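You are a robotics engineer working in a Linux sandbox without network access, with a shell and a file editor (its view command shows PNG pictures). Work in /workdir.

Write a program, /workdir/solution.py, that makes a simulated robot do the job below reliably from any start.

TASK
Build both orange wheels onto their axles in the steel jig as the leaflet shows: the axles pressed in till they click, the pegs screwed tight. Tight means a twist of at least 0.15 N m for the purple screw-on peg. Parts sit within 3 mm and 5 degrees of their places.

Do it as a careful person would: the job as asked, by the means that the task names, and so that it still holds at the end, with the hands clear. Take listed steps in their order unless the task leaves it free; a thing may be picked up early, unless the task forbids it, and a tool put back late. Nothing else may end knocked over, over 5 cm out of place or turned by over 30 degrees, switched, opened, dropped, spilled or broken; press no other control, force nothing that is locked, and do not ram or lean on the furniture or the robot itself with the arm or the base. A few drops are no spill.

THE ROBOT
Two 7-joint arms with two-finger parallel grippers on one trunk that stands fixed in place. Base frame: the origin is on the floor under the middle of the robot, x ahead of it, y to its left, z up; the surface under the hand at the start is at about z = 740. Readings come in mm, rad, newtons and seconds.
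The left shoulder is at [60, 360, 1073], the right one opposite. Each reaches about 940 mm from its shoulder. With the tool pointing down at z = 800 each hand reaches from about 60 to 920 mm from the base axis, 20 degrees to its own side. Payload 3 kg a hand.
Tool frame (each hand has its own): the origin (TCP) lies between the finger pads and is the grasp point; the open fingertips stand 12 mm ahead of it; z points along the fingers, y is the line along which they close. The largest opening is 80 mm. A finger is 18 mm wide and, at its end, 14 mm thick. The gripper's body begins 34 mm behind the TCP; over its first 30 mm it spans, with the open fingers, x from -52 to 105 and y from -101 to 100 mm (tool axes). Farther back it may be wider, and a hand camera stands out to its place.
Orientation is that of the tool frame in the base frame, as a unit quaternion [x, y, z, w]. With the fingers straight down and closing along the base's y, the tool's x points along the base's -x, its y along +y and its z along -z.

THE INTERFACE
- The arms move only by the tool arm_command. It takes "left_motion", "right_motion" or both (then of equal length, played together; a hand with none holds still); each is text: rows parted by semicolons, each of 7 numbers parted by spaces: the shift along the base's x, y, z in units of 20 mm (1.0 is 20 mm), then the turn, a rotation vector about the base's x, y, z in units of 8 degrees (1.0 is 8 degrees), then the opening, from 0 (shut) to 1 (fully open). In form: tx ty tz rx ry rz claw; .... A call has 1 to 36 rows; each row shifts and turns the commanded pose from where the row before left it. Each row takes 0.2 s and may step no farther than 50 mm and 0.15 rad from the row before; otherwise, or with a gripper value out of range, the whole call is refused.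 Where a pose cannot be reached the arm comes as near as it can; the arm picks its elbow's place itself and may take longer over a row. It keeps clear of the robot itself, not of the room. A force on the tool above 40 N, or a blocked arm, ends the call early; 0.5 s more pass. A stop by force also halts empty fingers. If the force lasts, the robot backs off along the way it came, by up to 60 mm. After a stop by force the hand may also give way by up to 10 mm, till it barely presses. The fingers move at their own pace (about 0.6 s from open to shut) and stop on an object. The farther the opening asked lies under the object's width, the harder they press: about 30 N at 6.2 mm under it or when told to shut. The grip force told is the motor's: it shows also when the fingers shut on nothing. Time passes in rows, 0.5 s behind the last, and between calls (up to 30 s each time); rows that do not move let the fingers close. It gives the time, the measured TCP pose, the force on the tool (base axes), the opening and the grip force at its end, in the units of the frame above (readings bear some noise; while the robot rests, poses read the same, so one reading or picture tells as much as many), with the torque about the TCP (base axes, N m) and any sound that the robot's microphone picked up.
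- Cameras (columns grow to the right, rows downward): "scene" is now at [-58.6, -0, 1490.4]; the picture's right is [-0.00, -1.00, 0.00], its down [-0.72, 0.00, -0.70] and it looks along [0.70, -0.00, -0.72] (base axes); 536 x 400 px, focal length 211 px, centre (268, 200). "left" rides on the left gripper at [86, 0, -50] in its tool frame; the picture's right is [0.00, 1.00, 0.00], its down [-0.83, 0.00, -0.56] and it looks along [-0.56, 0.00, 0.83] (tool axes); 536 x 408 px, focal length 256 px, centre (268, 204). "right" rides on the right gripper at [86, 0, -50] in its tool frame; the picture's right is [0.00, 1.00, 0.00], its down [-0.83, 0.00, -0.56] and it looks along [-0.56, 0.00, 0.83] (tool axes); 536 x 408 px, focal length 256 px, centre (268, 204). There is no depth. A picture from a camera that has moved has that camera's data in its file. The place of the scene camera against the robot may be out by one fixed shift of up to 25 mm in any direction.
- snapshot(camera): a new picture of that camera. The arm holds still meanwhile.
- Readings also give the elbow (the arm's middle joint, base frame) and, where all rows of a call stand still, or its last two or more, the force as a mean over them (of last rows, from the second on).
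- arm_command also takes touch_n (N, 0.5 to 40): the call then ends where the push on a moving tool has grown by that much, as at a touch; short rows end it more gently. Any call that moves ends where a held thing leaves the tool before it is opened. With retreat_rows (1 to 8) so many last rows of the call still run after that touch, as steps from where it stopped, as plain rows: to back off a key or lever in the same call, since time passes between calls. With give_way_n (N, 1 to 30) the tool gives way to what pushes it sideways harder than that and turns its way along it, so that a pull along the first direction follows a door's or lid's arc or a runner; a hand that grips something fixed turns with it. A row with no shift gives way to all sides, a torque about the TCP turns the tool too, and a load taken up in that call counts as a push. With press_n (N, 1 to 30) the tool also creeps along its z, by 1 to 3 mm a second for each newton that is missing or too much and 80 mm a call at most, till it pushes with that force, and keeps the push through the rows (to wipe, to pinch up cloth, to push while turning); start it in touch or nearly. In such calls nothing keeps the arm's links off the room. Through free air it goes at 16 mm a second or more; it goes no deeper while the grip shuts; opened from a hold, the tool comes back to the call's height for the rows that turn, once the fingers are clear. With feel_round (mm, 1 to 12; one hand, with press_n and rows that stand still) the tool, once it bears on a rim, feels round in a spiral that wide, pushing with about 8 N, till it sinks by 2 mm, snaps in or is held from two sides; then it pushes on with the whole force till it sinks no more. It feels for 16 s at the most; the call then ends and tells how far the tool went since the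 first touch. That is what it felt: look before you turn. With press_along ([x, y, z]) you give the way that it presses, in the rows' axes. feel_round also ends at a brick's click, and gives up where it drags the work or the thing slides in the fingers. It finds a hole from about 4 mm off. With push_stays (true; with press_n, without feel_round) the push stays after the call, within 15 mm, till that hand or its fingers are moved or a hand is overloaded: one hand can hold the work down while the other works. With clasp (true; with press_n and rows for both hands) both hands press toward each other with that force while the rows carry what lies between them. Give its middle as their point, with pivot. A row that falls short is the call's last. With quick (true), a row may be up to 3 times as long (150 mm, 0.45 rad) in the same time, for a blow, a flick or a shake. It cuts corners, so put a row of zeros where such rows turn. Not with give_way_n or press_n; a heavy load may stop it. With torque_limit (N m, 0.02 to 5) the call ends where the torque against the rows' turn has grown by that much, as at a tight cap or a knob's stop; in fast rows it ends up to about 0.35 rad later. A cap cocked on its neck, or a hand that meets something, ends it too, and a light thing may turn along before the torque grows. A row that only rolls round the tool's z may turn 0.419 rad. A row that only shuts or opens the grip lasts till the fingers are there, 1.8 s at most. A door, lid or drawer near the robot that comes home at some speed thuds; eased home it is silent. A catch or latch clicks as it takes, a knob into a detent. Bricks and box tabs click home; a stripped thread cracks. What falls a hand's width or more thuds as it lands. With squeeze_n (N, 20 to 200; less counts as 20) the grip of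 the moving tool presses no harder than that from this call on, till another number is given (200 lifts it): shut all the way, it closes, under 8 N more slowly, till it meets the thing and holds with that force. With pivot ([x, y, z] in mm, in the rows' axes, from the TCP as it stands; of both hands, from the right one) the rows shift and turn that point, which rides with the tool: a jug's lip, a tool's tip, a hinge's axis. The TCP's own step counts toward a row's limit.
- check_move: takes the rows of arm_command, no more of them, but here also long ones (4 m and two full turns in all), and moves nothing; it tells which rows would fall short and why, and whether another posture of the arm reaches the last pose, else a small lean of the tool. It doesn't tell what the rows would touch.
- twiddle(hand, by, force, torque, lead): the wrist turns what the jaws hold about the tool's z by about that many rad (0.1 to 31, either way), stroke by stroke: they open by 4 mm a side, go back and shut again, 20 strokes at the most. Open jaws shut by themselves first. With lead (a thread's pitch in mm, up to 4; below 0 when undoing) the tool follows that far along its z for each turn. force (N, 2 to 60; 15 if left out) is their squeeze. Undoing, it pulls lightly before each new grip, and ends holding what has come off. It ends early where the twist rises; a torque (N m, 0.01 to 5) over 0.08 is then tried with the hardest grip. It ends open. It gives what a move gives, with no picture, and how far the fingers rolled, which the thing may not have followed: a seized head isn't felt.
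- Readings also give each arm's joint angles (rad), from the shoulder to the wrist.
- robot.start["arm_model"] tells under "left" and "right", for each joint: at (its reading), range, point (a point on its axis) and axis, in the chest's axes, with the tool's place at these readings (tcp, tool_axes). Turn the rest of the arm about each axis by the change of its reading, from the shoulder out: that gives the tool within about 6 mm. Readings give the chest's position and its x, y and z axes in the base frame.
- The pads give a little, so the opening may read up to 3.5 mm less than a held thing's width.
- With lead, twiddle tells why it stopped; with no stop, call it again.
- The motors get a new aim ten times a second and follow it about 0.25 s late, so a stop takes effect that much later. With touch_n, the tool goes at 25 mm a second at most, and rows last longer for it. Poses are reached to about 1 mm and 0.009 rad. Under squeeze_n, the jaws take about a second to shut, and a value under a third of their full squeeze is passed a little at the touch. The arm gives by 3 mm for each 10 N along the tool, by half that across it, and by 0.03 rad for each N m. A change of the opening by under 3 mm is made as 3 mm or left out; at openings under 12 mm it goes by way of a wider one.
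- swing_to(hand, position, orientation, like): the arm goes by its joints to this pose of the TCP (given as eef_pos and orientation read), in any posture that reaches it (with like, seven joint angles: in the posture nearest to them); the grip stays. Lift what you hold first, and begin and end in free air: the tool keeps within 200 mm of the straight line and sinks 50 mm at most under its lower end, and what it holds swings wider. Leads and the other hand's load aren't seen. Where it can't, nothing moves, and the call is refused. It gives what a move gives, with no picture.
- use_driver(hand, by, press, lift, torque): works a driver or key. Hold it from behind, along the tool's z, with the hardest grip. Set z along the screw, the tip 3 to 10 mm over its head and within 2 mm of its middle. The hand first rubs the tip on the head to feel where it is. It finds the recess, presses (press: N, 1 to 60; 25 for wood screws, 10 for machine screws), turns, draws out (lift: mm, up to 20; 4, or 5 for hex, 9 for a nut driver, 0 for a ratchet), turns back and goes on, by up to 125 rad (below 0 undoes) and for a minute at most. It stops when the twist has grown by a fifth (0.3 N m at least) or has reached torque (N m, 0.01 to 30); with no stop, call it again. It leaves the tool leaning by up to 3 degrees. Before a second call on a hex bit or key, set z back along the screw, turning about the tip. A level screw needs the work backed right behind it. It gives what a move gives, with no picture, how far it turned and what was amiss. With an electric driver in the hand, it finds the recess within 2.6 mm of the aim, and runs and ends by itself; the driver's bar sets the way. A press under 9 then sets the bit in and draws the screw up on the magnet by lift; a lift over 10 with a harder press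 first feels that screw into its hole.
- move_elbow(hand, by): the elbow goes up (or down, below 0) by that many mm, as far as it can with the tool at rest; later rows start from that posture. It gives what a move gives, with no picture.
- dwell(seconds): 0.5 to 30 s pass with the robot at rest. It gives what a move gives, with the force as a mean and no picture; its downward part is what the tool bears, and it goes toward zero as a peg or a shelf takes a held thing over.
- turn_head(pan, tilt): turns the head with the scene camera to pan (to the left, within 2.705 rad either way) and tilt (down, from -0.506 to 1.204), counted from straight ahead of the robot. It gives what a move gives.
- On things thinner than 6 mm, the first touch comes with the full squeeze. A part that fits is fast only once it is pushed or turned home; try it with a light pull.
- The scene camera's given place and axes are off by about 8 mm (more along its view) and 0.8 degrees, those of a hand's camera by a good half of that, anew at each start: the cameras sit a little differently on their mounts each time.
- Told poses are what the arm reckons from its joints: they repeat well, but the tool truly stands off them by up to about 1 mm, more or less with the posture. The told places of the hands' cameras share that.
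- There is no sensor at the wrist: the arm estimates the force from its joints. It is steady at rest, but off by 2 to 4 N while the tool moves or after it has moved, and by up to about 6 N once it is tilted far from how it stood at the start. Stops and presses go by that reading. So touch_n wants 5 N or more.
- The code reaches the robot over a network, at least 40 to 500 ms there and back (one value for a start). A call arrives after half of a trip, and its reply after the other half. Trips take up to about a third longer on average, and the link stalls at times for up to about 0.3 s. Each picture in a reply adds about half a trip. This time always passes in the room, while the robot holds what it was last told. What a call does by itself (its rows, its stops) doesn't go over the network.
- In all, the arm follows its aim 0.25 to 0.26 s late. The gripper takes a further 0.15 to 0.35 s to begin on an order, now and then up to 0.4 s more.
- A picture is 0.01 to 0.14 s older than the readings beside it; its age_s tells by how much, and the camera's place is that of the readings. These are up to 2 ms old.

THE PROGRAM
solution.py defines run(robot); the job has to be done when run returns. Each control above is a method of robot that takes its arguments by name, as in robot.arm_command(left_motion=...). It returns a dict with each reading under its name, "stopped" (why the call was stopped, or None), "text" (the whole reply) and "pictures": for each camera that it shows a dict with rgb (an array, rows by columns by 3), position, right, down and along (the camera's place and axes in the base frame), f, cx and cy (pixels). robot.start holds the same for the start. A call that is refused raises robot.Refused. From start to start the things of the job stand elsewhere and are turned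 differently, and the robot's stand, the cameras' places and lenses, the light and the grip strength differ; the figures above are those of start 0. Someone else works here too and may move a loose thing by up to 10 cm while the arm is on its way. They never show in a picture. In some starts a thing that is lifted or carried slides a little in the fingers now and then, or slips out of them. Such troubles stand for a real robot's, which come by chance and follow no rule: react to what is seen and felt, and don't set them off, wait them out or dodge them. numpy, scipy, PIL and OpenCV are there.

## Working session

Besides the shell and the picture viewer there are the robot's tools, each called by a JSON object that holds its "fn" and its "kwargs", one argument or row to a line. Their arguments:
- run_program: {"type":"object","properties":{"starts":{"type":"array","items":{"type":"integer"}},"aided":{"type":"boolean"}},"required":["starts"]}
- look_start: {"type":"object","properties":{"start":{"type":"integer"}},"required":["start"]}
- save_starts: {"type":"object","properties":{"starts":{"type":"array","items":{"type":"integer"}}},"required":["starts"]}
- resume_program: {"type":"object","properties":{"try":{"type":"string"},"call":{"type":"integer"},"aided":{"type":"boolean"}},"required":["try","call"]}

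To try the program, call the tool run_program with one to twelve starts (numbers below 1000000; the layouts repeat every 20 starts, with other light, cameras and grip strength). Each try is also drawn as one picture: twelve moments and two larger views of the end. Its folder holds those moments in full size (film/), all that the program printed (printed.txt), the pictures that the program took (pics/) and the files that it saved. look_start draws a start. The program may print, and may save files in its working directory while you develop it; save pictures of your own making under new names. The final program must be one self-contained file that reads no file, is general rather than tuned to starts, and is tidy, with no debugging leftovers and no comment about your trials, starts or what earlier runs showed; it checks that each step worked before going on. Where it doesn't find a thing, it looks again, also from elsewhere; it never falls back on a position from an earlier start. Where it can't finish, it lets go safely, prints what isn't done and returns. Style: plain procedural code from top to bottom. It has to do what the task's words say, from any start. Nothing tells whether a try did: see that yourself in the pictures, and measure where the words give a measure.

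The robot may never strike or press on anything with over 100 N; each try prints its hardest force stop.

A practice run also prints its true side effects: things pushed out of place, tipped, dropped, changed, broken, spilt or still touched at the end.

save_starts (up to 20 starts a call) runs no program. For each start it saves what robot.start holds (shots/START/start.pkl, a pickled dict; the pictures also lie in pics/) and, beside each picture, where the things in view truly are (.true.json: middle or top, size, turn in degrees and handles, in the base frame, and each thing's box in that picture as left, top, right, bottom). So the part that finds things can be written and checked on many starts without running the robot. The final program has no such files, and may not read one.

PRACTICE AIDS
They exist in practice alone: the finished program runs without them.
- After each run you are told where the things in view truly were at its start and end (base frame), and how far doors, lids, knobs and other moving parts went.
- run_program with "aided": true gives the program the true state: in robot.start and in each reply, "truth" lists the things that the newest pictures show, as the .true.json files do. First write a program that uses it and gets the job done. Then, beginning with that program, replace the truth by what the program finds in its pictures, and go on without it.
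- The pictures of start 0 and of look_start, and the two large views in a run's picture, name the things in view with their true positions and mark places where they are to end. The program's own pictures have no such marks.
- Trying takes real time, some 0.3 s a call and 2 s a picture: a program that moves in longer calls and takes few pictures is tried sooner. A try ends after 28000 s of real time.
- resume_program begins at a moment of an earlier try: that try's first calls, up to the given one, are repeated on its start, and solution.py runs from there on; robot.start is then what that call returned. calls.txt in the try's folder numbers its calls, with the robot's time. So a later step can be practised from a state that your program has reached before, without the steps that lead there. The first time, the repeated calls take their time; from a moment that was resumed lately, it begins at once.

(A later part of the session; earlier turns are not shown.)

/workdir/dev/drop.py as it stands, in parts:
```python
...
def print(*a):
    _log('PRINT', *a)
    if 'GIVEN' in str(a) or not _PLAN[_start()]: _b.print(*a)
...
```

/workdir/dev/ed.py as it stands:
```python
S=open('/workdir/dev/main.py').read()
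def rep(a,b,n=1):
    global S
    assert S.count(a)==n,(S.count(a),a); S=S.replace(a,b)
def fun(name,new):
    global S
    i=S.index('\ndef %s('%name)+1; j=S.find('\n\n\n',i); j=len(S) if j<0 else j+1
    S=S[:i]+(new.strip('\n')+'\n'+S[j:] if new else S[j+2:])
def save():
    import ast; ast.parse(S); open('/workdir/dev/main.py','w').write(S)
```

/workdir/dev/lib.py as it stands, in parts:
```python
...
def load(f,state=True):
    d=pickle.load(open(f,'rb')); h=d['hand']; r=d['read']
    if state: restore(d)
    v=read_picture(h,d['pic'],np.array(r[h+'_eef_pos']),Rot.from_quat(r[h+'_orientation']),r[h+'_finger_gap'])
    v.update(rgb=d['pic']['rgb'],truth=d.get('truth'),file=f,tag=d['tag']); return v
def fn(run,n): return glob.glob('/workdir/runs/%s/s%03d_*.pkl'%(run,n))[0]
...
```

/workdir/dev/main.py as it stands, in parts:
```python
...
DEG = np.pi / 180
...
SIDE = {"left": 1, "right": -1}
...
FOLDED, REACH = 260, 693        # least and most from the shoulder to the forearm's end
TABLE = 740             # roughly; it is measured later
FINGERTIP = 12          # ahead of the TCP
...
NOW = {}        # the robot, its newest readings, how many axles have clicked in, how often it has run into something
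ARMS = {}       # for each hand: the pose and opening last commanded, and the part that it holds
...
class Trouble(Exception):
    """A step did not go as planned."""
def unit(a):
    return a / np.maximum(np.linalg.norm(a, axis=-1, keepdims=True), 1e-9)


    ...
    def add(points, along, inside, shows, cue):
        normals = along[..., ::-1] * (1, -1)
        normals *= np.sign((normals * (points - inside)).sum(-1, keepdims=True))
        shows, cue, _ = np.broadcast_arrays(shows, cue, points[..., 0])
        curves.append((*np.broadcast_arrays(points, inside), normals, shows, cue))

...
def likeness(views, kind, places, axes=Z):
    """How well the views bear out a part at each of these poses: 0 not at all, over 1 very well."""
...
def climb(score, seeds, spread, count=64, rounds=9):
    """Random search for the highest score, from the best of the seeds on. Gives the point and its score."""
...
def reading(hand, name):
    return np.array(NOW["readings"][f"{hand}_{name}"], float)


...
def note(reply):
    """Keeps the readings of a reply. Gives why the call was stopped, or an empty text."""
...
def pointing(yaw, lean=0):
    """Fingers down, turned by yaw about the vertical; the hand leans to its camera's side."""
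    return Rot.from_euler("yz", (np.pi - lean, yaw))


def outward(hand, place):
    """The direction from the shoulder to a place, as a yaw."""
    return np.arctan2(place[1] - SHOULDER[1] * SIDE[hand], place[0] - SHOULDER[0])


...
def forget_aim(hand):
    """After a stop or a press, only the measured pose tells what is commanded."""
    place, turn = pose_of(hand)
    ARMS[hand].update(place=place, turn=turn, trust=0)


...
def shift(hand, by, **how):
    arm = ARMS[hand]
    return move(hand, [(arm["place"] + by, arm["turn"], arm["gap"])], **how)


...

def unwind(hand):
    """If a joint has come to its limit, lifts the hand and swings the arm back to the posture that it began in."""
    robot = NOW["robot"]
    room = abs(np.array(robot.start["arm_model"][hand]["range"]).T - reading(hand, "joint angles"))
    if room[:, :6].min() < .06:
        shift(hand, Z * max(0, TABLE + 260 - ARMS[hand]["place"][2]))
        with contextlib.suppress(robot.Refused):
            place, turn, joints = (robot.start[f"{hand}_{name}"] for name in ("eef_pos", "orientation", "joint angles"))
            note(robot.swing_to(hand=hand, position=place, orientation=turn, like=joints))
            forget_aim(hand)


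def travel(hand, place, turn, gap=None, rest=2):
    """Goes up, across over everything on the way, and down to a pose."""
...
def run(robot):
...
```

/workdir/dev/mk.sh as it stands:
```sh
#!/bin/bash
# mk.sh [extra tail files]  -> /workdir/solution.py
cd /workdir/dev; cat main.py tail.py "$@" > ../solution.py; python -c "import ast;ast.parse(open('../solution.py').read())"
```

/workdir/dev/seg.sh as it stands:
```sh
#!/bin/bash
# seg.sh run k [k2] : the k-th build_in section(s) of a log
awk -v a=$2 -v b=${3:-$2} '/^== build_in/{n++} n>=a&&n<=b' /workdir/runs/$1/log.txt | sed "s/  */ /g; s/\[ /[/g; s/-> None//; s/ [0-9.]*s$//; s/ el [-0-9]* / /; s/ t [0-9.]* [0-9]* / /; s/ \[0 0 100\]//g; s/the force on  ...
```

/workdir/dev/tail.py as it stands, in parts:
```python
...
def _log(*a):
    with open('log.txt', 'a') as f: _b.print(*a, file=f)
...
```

```bash
cd /workdir/dev; W=170 ./seg.sh 019_start113 15 | grep -v "touch_n: 10\|is_still" | sed -n '2,14p;26,60p';python - <<'E'
import pickle,numpy as np
np.set_printoptions(precision=2,suppress=True,linewidth=200)
f=open('/workdir/runs/019_start113/joints.pkl','rb')
while True:
    try: n,d=pickle.load(f)
    except EOFError: break
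    if 233<n<251: print(n,np.array(d['left_joint angles']),d['left_elbow'],d['left_eef_pos'])
E
grep swing ../runs/019_start113/calls.txt
```

```text
 # plan_grip (left <peg [469. 406.5 757.1] [100 -9 2]> <silver [615.2 106.5]>) -> ((0.11 -0.56 0) 62.70)
235 l [480.6 405.5 887.6] e [-0.3 0. 0.2] F [-0.4, 1.2, -2.1] g 70.4 
238 l [480.8 405. 852.6] e [-0.1 -0.5 0.2] F [-0.4, 0.6, -2.4] g 47.4 
 # locate ((v61 v62) <peg [469. 406.5 757.1] [100 -9 2]>) -> True <peg [469. 406.3 757.1] [100 -8 0]> 1.10 TRUE [469. 406. 756.5] tilt 90
243 l {touch_n: 6} [480.8 405.3 757.4] e [-0.1 -0. 0.3] F [-0.5, 0.5, -0.8] g 47.4 
244 l [480.5 405.3 756.9] e [-0.4 -0. -0.2] F [-0.5, 0.5, -1.0] g 34.4 
 # pick_up (left <peg [469. 406.5 757.1] [100 -9 2]> <silver [615.2 106.5]>)  [9.9 0. 6. ] -57.7 deg
== set_down (left)
245 l [387.7 301.3 803.3] e [-0.8 0.1 0.5] F [0.6, 0.6, 0.6] g 34.4 foot [379.1 291.7 771.3] 
246 l {touch_n: 5} [388. 301.7 778.2] e [-0.4 0.5 1.3] F [1.3, -0.2, 1.3] g 34.4 foot [379.4 292. 746.2] TOUCH
247 l [388. 301.7 778.2] e [0. 0. 0.] F [1.0, -0.1, 1.4] g 59.4 
248 l [370.6 281.8 814.6] e [-0.1 0.2 0. ] F [0.2, 0.9, -0.2] g 59.4 
 # set_down (left) 
== set_down (left)
265 l [383.4 288.5 789.1] e [-0.5 -0.7 -0.3] F [1.1, 0.0, 0.4] g 34.1 foot [380.9 275.2 791.9] 
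266 l {touch_n: 5} [384.1 288.6 764.2] e [0.3 -0.4 0.9] F [0.6, 0.7, 0.9] g 34.1 foot [381.6 275.3 767. ] TOUCH
267 l [384.1 288.6 764.2] e [0. 0. 0.] F [0.4, 1.0, 0.5] g 59.0 
268 l [376.9 253.6 791.9] e [-0.5 -0.2 -0. ] F [0.7, 0.9, -0.9] g 59.0 
 # set_down (left) 
 # plan_grip (left <peg [385.7 297.2 756.6] [18 98 0]> <silver [615.2 106.5]>) -> ((-0.19 0.42 0) 39.11)
269 l [387.2 309.8 886.4] e [-0.7 0.8 -0.2] F [-0.8, 0.4, 0.5] g 70.1 
272 l [388.2 309.1 851.9] e [0.3 0.1 0.3] F [-0.6, 0.6, -0.5] g 47.0 
 # locate ((v69 v70) <peg [385.7 297.2 756.6] [18 98 0]>) -> True <peg [382.9 295.5 756.7] [19 98 0]> 1.24 TRUE [383. 296. 756.5] tilt 90
277 l {touch_n: 6} [384.9 307.6 756.2] e [-0.2 0.3 -0.5] F [-1.2, 1.0, -0.2] g 47.0 
278 l [384.9 307.7 756.1] e [-0.2 0.4 -0.6] F [-0.8, 1.1, -0.2] g 34.2 
 # pick_up (left <peg [385.7 297.2 756.6] [18 98 0]> <silver [615.2 106.5]>)  [-11.6 0. 4.4] 66.4 deg
== set_down (left)
279 l [387.4 89.6 800.1] e [-0.1 0.6 -0.4] F [1.1, 0.4, -1.4] g 34.2 foot [386.9 87.4 764.8] 
280 l {touch_n: 5} [387.4 89.2 775.7] e [-0. 0. 1.3] F [1.3, 0.7, 1.4] g 34.2 foot [386.9 87. 740.4] TOUCH
281 l [387.4 89.2 775.7] e [0. 0. 0.] F [0.8, 0.8, 1.2] g 59.2 
282 l [380.9 49.8 795.3] e [0.3 0.3 -0.4] F [0.1, 1.2, -1.7] g 59.2 
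 # set_down (left) 
 # plan_grip (left <peg [387.2 88.1 762.4]> <silver [615.2 106.5]>) -> ((-0.69 0.00 0) 0.00)
 # plan_grip (right <peg [387.2 88.1 762.4]> <silver [615.2 106.5]>) -> ((0.94 0.00 0) 0.00)
283 l [577.6 349.7 921.1] e [-0.6 0.3 -0.3] F [-0.4, 0.1, 0.2] g 59.2 
 # plan_grip (right <peg [387.2 88.1 762.4]> <silver [615.2 106.5]>) -> ((0.94 0.00 0) 0.00)
284 r [386.7 88.4 901.8] e [-0.5 0.3 0.4] F [3.6, -0.9, -2.0] g 70.1 
287 r [387.9 88.1 866. ] e [0.7 0. -0.4] F [3.4, -1.4, -1.2] g 47.0 
 # locate ((v72 v73) <peg [387.2 88.1 762.4]>) -> True <peg [386.6 87.4 762.9]> 1.01 TRUE [387. 87. 763.] tilt 0
292 r {touch_n: 6} [386.8 87.7 771.1] e [0.2 0.3 -0.8] F [2.2, -0.6, 0.0] g 47.0 
293 r [386.8 87.8 771.4] e [0.2 0.4 -0.5] F [2.3, -0.9, 0.0] g 34.1 
 # pick_up (right <peg [387.2 88.1 762.4]> <silver [615.2 106.5]>)  [0.4 -0. 8.5] -0.1 deg
294 r [615.2 106.4 891. ] e [-0.3 -0.4 -1. ] F [3.4, 0.0, -1.8] g 33.9 foot [615. 106. 859.5] 
 # check_load (v75 False)  [0.4 0. 8.5] -0.1 deg at [615. 106.1 882.5] TRUE [615. 106. 883.] tilt 0
296 r [616. 107.7 870.9] e [0.5 0.9 -0.1] F [2.6, -0.5, -0.9] g 33.9 foot [615.8 107.4 839.4] 
297 r {touch_n: 9} [615.3 106.6 863.5] e [0.1 0.4 2. ] F [2.2, -0.7, 4.4] g 33.9 foot [615. 106.3 832. ] 
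298 r [615.2 106.7 863.4] e [0. 0.5 1.9] F [2.9, -1.0, 0.6] g 47.0 
299 r [615.2 106.5 915. ] e [0. 0.3 -0.4] F [3.7, 0.1, -2.0] g 47.0 
235 [ 0.17  0.24 -0.24  2.24 -0.03  1.22 -1.2 ] [215.2, 354.0, 1359.9] [480.6, 405.5, 887.6]
236 [ 0.16  0.33 -0.23  2.24 -0.02  1.13 -1.21] [239.1, 350.9, 1345.9] [481.1, 405.5, 847.5]
238 [ 0.28  0.33 -0.35  2.24  0.02  1.14 -0.19] [236.9, 339.0, 1347.0] [480.8, 405.0, 852.6]
239 [ 0.26  0.43 -0.33  2.24  0.05  1.06 -0.2 ] [261.9, 334.0, 1329.1] [481.0, 405.3, 812.9]
241 [ 0.25  0.47 -0.32  2.23  0.07  1.02 -0.21] [273.0, 331.9, 1319.0] [481.0, 405.2, 794.6]
243 [ 0.23  0.56 -0.29  2.2   0.1   0.95 -0.22] [295.1, 329.0, 1297.8] [480.8, 405.3, 757.4]
244 [ 0.23  0.56 -0.29  2.21  0.1   0.95 -0.22] [295.1, 329.0, 1297.8] [480.5, 405.3, 756.9]
245 [ 2.04  1.   -0.96  2.81  1.57  0.22  0.47] [-12.1, 69.8, 1205.0] [387.7, 301.3, 803.3]
246 [ 1.98  1.06 -0.88  2.74  1.69  0.23  0.41] [-3.1, 58.2, 1180.9] [388.0, 301.7, 778.2]
247 [ 1.98  1.06 -0.88  2.74  1.69  0.23  0.41] [-3.1, 58.2, 1180.9] [388.0, 301.7, 778.2]
248 [ 2.2   0.96 -1.03  2.88  1.36  0.27  0.72] [-48.0, 89.0, 1219.9] [370.6, 281.8, 814.6]
249 [ 2.48  0.51 -2.13  2.89  0.72  0.68 -1.54] [11.9, 234.8, 1371.1] [384.5, 298.1, 901.5]
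250 [ 2.34  0.31 -1.98  2.9   0.69  0.47 -1.52] [67.9, 260.0, 1384.0] [385.1, 297.8, 861.3]
```

```bash
cd /workdir/dev; cat > hook2.py <<'E'


# ---- test of unwind ----
def find_board():
    h = 'left'
    for k in range(2):
        for z, yaw in ((886, 1.1), (846, 1.1), (851, .1), (796, .1)):
            travel(h, np.array([445., 406, z]), pointing(yaw, .45) if yaw < 1 else pointing(.1, .45) * Rot.from_rotvec(Z), 70)
            _log(reading(h, 'joint angles').tolist())
        for p, t in (((386., 228, 805), pointing(outward(h, (386, 228)) + (60, 90)[k] * DEG, 1.1)), ((560, 250, 900), pointing(0))):
            try: travel(h, np.array(p), t, 70)
            except Trouble as e: print(e)
            _log(reading(h, 'joint angles').tolist())
    raise Trouble('test over')
E
./mk.sh hook2.py; export OMP_NUM_THREADS=1 OPENBLAS_NUM_THREADS=1; cat > t24.py <<'E'
from lib import *
import re
from multiprocessing import Pool
def one(run):
    o=''
    for m in re.finditer(r'# locate \(\(v(\d+) v(\d+)\) <peg.*-> \w+ <peg \[([^]]*)\] \[([^]]*)\]',open('/workdir/runs/%s/log.txt'%run).read()):
        V=[load(fn(run,int(m[k]))) for k in (1,2)]; p=np.array(m[3].split(),float); a=unit(np.array(m[4].split(),float))
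        s=[climb(lambda x:likeness(V,'peg',x[:,:3],unit(x[:,3:])),np.r_[p,a*g],(.5,.5,.5,.02,.02,.02))[1] for g in (1,-1)]
        o+=' %s%.2f/%+.2f'%('U' if a[2]>.7 else 'D' if a[2]<-.7 else 'L',s[0],s[0]-s[1])
    return run[:3]+run[9:]+o
for o in Pool(2).imap(one,[r.split('/')[-1] for r in sorted(glob.glob('/workdir/runs/01[1689]_*'))]): print(o)
E
python t24.py
```

```text
01123
01132
01133
01135
01137
01141
01142
01143
01144
01145
01146
01159
016100 U1.16/+0.15 U1.18/+0.12
016101 U1.17/+0.14 U1.22/+0.15
016102 U1.20/+0.12 U1.20/+0.12
016103 U1.13/+0.15 U1.19/+0.13
016104 U1.23/+0.14 U1.21/+0.14
016105 L1.20/+0.01 L1.20/+0.04 L1.29/+0.09 U1.20/+0.13 U1.24/+0.13
016106 U1.22/+0.14 L1.20/+0.04 L1.25/+0.11 U1.17/+0.14
016107 U1.16/+0.15 U1.24/+0.12
016108 U1.23/+0.14 U1.18/+0.14
016109 U1.23/+0.13 U1.21/+0.12
016110 U1.25/+0.14 U1.21/+0.13
016111 U1.11/+0.15 U1.19/+0.15
018113 L1.16/+0.09 L1.16/+0.10
018118 U1.18/+0.14 U1.22/+0.12
018119 L1.15/+0.04 L1.27/+0.10 U1.21/+0.13 U1.18/+0.15
018120 U1.18/+0.16 U1.23/+0.12 U1.13/+0.12
019113 L1.10/+0.00 D1.09/+0.16 D1.14/+0.14 L1.24/+0.11 U1.05/+0.15 U1.14/+0.13
```

{"fn": "run_program", "kwargs": {
  "starts": [113],
  "aided": true
}}

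```text
start 113: the program ran to its end; ended at 50 s after 17 calls; force stops 2, the hardest at 40 N; side effects: none; picture: runs/020_start113/film.png
truly, at the start (base frame, mm): short gold spacer middle [646.0, 231.0, 764.0], turned -90.0 degrees; blue wheel bearing middle [571.0, 231.0, 763.0], turned -90.0 degrees; short gold spacer middle [646.0, -159.0, 764.0], turned -90.0 degrees; blue wheel bearing middle [571.0, 301.0, 763.0], turned -90.0 degrees; silver core tube middle [571.0, 371.0, 765.0], turned -90.0 degrees; orange scooter wheel middle [746.0, 316.0, 774.0], turned -90.0 degrees; long red spacer middle [646.0, 301.0, 767.0], turned -90.0 degrees; blue wheel bearing middle [571.0, -159.0, 763.0], turned -90.0 degrees; long red spacer middle [646.0, -229.0, 767.0], turned -90.0 degrees; blue wheel bearing middle [571.0, -229.0, 763.0], turned -90.0 degrees; silver core tube middle [571.0, -299.0, 765.0], turned -90.0 degrees; orange scooter wheel middle [746.0, -244.0, 774.0], turned -90.0 degrees; silver short axle middle [751.0, -124.0, 782.0], turned -90.0 degrees; purple screw-on peg middle [469.0, 406.0, 757.0], turned -95.0 degrees; black long axle middle [751.0, 196.0, 788.0], turned -90.0 degrees; purple screw-on peg middle [646.0, -299.0, 775.0], turned -90.0 degrees
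truly, at the end (base frame, mm): short gold spacer middle [646.0, 231.0, 764.0], turned -90.0 degrees; blue wheel bearing middle [571.0, 231.0, 763.0], turned -90.0 degrees; short gold spacer middle [646.0, -159.0, 764.0], turned -90.0 degrees; blue wheel bearing middle [571.0, 301.0, 763.0], turned -90.0 degrees; silver core tube middle [571.0, 371.0, 765.0], turned -90.0 degrees; orange scooter wheel middle [746.0, 316.0, 774.0], turned -90.0 degrees; long red spacer middle [646.0, 301.0, 767.0], turned -90.0 degrees; blue wheel bearing middle [571.0, -159.0, 763.0], turned -90.0 degrees; long red spacer middle [646.0, -229.0, 767.0], turned -90.0 degrees; blue wheel bearing middle [571.0, -229.0, 763.0], turned -90.0 degrees; silver core tube middle [571.0, -299.0, 765.0], turned -90.0 degrees; orange scooter wheel middle [746.0, -244.0, 774.0], turned -90.0 degrees; silver short axle middle [751.0, -124.0, 782.0], turned -90.0 degrees; purple screw-on peg middle [469.0, 406.0, 757.0], turned -95.0 degrees; black long axle middle [751.0, 196.0, 788.0], turned -90.0 degrees; purple screw-on peg middle [646.0, -299.0, 775.0], turned -90.0 degrees
the arm does not get there
Stopped: the arm does not get there.
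Neither wheel is built.
```

```bash
cd /workdir/dev; sed 's/  */ /g' ../runs/020_start113/log.txt | cut -c1-210; grep swing ../runs/020_start113/calls.txt
```

```text
1 l [445.3 405.7 885.5] e [ 0.3 -0.3 -0.5] F [-1.1, 0.3, 1.6] g 70.1 el 367 t 4.0 3 
[-0.393, -0.065, 0.213, 3.004, -0.194, -0.253, -0.878]
2 l [ 445.6 406.6 1000.6] e [0.3 0.9 0.6] F [-0.2, -0.2, 0.5] g 70.1 el 385 t 5.3 4 
3 l {'position': [581.4, 245.1, 1050.7], 'orientation': [-0.002, 1.0, -0.001, 0.001], 'like': [0.147, -0.019, 0.07, 2.147, 0.002, 1.012, 0.218]} [ 581.5 244.4 1050.3] e [ 136. -161.7 50. ] F [0.3, 0.7, -0.1] g 
4 l [444.2 407.2 846.3] e [-0.8 1.2 0.3] F [0.8, -0.1, 1.1] g 70.1 el 385 t 11.9 9 
[-0.387, 0.136, 0.272, 2.978, 0.061, -0.419, -1.087]
5 l [ 443.9 406.7 1000. ] e [-0.3 -0.5 0. ] F [0.2, 0.3, 1.2] g 70.1 el 388 t 13.4 11 
6 l {'position': [581.4, 245.1, 1050.7], 'orientation': [-0.002, 1.0, -0.001, 0.001], 'like': [0.147, -0.019, 0.07, 2.147, 0.002, 1.012, 0.218]} [ 581.3 245.3 1050.5] e [ 137.2 -161.6 50.5] F [-0.6, 2.2, -1.2] 
7 l [445.5 405.5 851. ] e [ 0.5 -0.5 0. ] F [0.6, 0.4, 1.3] g 70.1 el 377 t 20.4 16 
[-0.185, 0.106, 0.056, 2.979, -0.019, -0.391, -0.012]
8 l [ 444.7 405.8 1000.1] e [-0.8 0.3 0.1] F [0.3, 0.5, 1.3] g 70.1 el 370 t 21.9 18 
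9 l {'position': [581.4, 245.1, 1050.7], 'orientation': [-0.002, 1.0, -0.001, 0.001], 'like': [0.147, -0.019, 0.07, 2.147, 0.002, 1.012, 0.218]} [ 581.7 245. 1050.9] e [ 136.6 -160.6 50.9] F [-0.7, 1.4, -1.0] g
10 l [446.4 406.2 797.3] e [1.4 0.2 1.3] F [-0.6, 0.0, 2.2] g 70.1 el 389 t 27.7 22 
[-0.168, 0.367, 0.033, 2.908, -0.017, -0.572, -0.024]
11 l [444.5 406. 998.3] e [-1.9 -0.2 -1.7] F [-0.2, 0.4, 0.6] g 70.1 el 375 t 29.3 24 
12 l {'position': [581.4, 245.1, 1050.7], 'orientation': [-0.002, 1.0, -0.001, 0.001], 'like': [0.147, -0.019, 0.07, 2.147, 0.002, 1.012, 0.218]} [ 582.3 244.8 1050.7] e [ 136.8 -161.3 51.6] F [-0.3, 0.1, 0.3] 
13 l [385.9 228.8 806.6] e [-0.1 0.8 1.6] F [0.2, 1.1, 1.9] g 70.1 el 103 t 38.0 31 the force on the tool passed its limit at 40 N (the readings
14 l [385.8 228.3 806.7] e [-0.2 0.3 1.7] F [-0.5, 2.1, 2.4] g 70.1 el 104 t 40.4 33 the force on the tool passed its limit at 40 N (the readings
PRINT the arm does not get there
[-0.71, -1.316, 2.262, 2.831, 0.749, 0.19, 1.52]
15 l [560.6 250. 900.2] e [0.6 0. 0.2] F [-1.6, 0.8, 0.3] g 70.1 el 251 t 44.8 37 
[-1.911, -0.309, 2.147, 2.342, 0.421, 0.665, -0.084]
16 l [444.1 406.3 886.4] e [-0.9 0.3 0.4] F [0.9, 0.5, 1.4] g 70.1 el 427 t 48.4 40 
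[-2.023, 0.122, 1.623, 2.71, -1.979, -0.014, 0.656]
17 l [444.9 407.3 847.1] e [-0.1 1.3 1.1] F [-0.3, 0.0, 1.3] g 70.1 el 521 t 50.1 41 the arm was blocked (forearm on something outside); the comm
PRINT Stopped: the arm does not get there.
PRINT Neither wheel is built.
3 7.7 s swing_to
6 16.4 s swing_to
9 24.1 s swing_to
12 31.5 s swing_to
```

View /workdir/runs/020_start113/film.png

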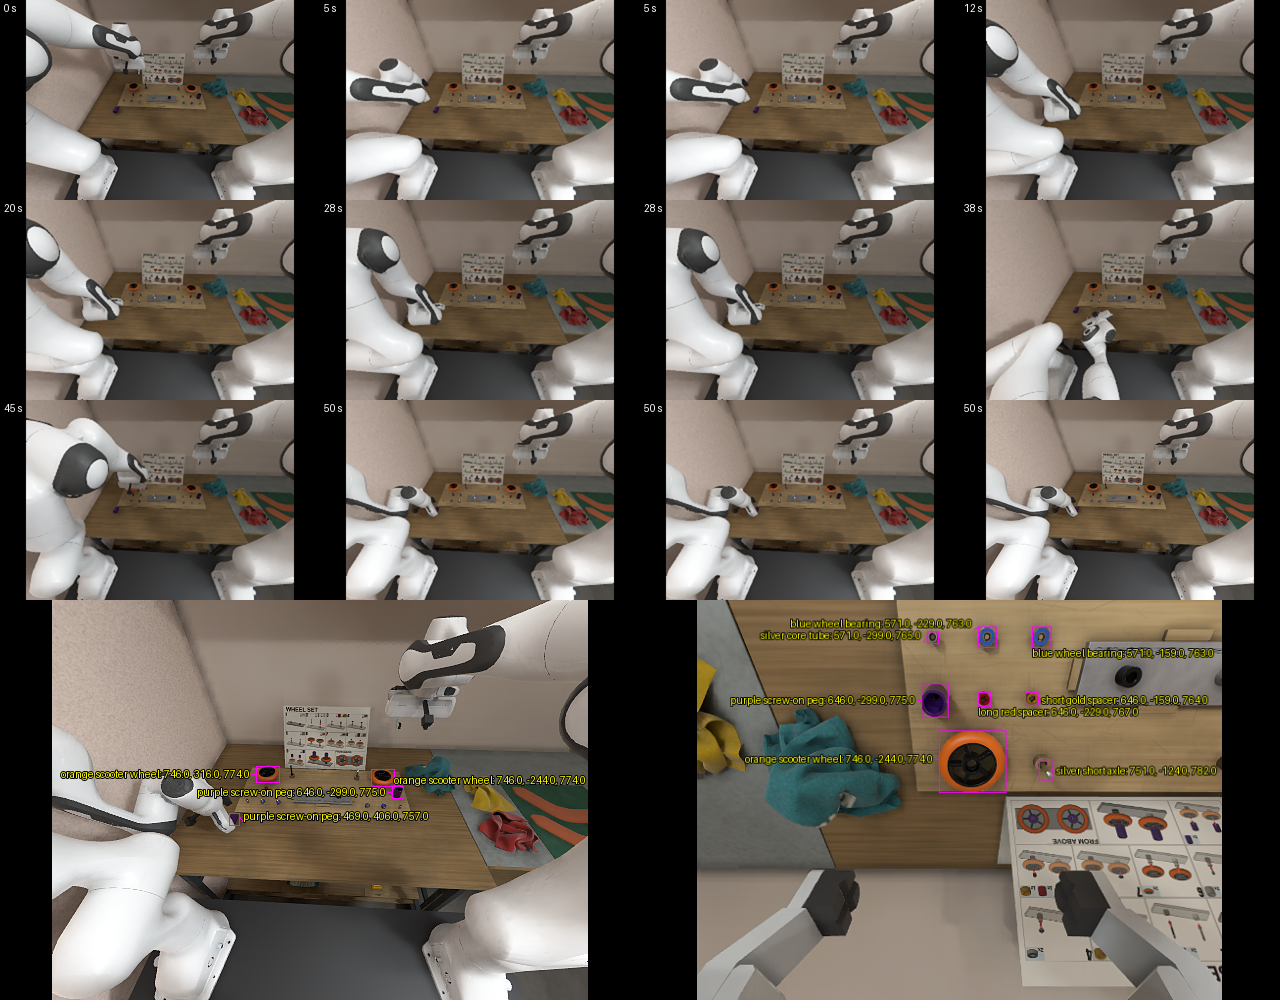

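```bash
cd /workdir/dev; cat > e6.py <<'E'
from ed import *
fun('unwind','''
def unwind(hand):
    """If the joints have wandered far from their middle, lifts the hand and swings back to the first posture."""
    robot = NOW["robot"]
    low, high = np.array(robot.start["arm_model"][hand]["range"]).T
    used = abs(2 * reading(hand, "joint angles") - low - high) / (high - low)
    if (used[:6] > EASY_RANGE).any():
        shift(hand, Z * max(0, TABLE + 260 - ARMS[hand]["place"][2]))
        place, turn, joints = (robot.start[f"{hand}_{name}"] for name in ("eef_pos", "orientation", "joint angles"))
        with contextlib.suppress(robot.Refused):
            note(robot.swing_to(hand=hand, position=place, orientation=turn, like=joints))
            forget_aim(hand)
''')
rep('''TABLE = 740 ''','''EASY_RANGE = (.55, .9, .55, .99, .65, .97)      # the share of each joint's range that is taken to be safe
TABLE = 740 ''')
save()
E
python e6.py; cat > t25.py <<'E'
from lib import *
m=pickle.load(open('/workdir/runs/018_start113/model.pkl','rb'))['left']
def fk(q):
    P=np.array(m['point']+[m['tcp']]+[np.add(m['tcp'],(0,s*100,70)) for s in (1,-1)],float); A=np.array(m['axis'],float)
    for k in range(7):
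        R=Rot.from_rotvec(A[k]*(q[k]-m['at'][k])); P[k+1:]=P[k]+R.apply(P[k+1:]-P[k]); A[k+1:]=R.apply(A[k+1:]) if k<6 else A[k+1:]
    return P+[0,0,1073]
S=[pickle.load(open(f,'rb')) for f in sorted(glob.glob('/workdir/shots/*/start.pkl'))]
print(np.array([s['left_eef_pos'] for s in S]).min(0),np.array([s['left_eef_pos'] for s in S]).max(0),np.array([s['right_eef_pos'] for s in S]).min(0),np.array([s['right_eef_pos'] for s in S]).max(0), abs(np.array([s[h+'_joint angles'] for s in S for h in SIDE])).max(0))
for q in ([2.85,-0.22,-2.45,2.52,2.09,-0.57,-2.32],[2.2,.96,-1.03,2.88,1.36,.27,.72],[2.48,.51,-2.13,2.89,.72,.68,-1.54],[-1.911,-0.309,2.147,2.342,0.421,0.665,-0.084],[-0.71,-1.316,2.262,2.831,0.749,0.19,1.52],[2.68,-0.54,-2.85,2.81,0.03,-0.57,-0.36]):
    W=np.array([[fk(x) for x in np.linspace(q,s['left_joint angles'],15)] for s in S])
    print(fk(q)[7],'max y: elbow %.0f wrist %.0f palm %.0f min z tcp %.0f'%(W[:,:,3,1].max(),W[:,:,5:7,1].max(),W[:,:,8:,1].max(),W[:,:,7,2].min()))
E
python t25.py
```

```text
[436.7 121.7 992.7] [ 665.9  378.2 1098.1] [ 435.2 -327.8  992.1] [ 658.9 -152.6 1097.1] [0.4 0.5 0.1 2.6 0.1 1.2 0.4]
[434.8 354.3 885.6] max y: elbow 459 wrist 379 palm 479 min z tcp 879
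[368.6 284.8 814.3] max y: elbow 373 wrist 379 palm 479 min z tcp 696
[384.8 298.7 901.5] max y: elbow 399 wrist 379 palm 479 min z tcp 825
[560.3 249.3 900.2] max y: elbow 362 wrist 379 palm 479 min z tcp 900
[385.9 228.3 807.1] max y: elbow 362 wrist 379 palm 479 min z tcp 807
[456.1 401.6 756.4] max y: elbow 523 wrist 417 palm 504 min z tcp 756
```

```bash
cd /workdir/dev; awk 'length>120{print FILENAME":"FNR": "$0}' main.py; cp main.py main_021.py; ./mk.sh
```

```text
(no output)
```

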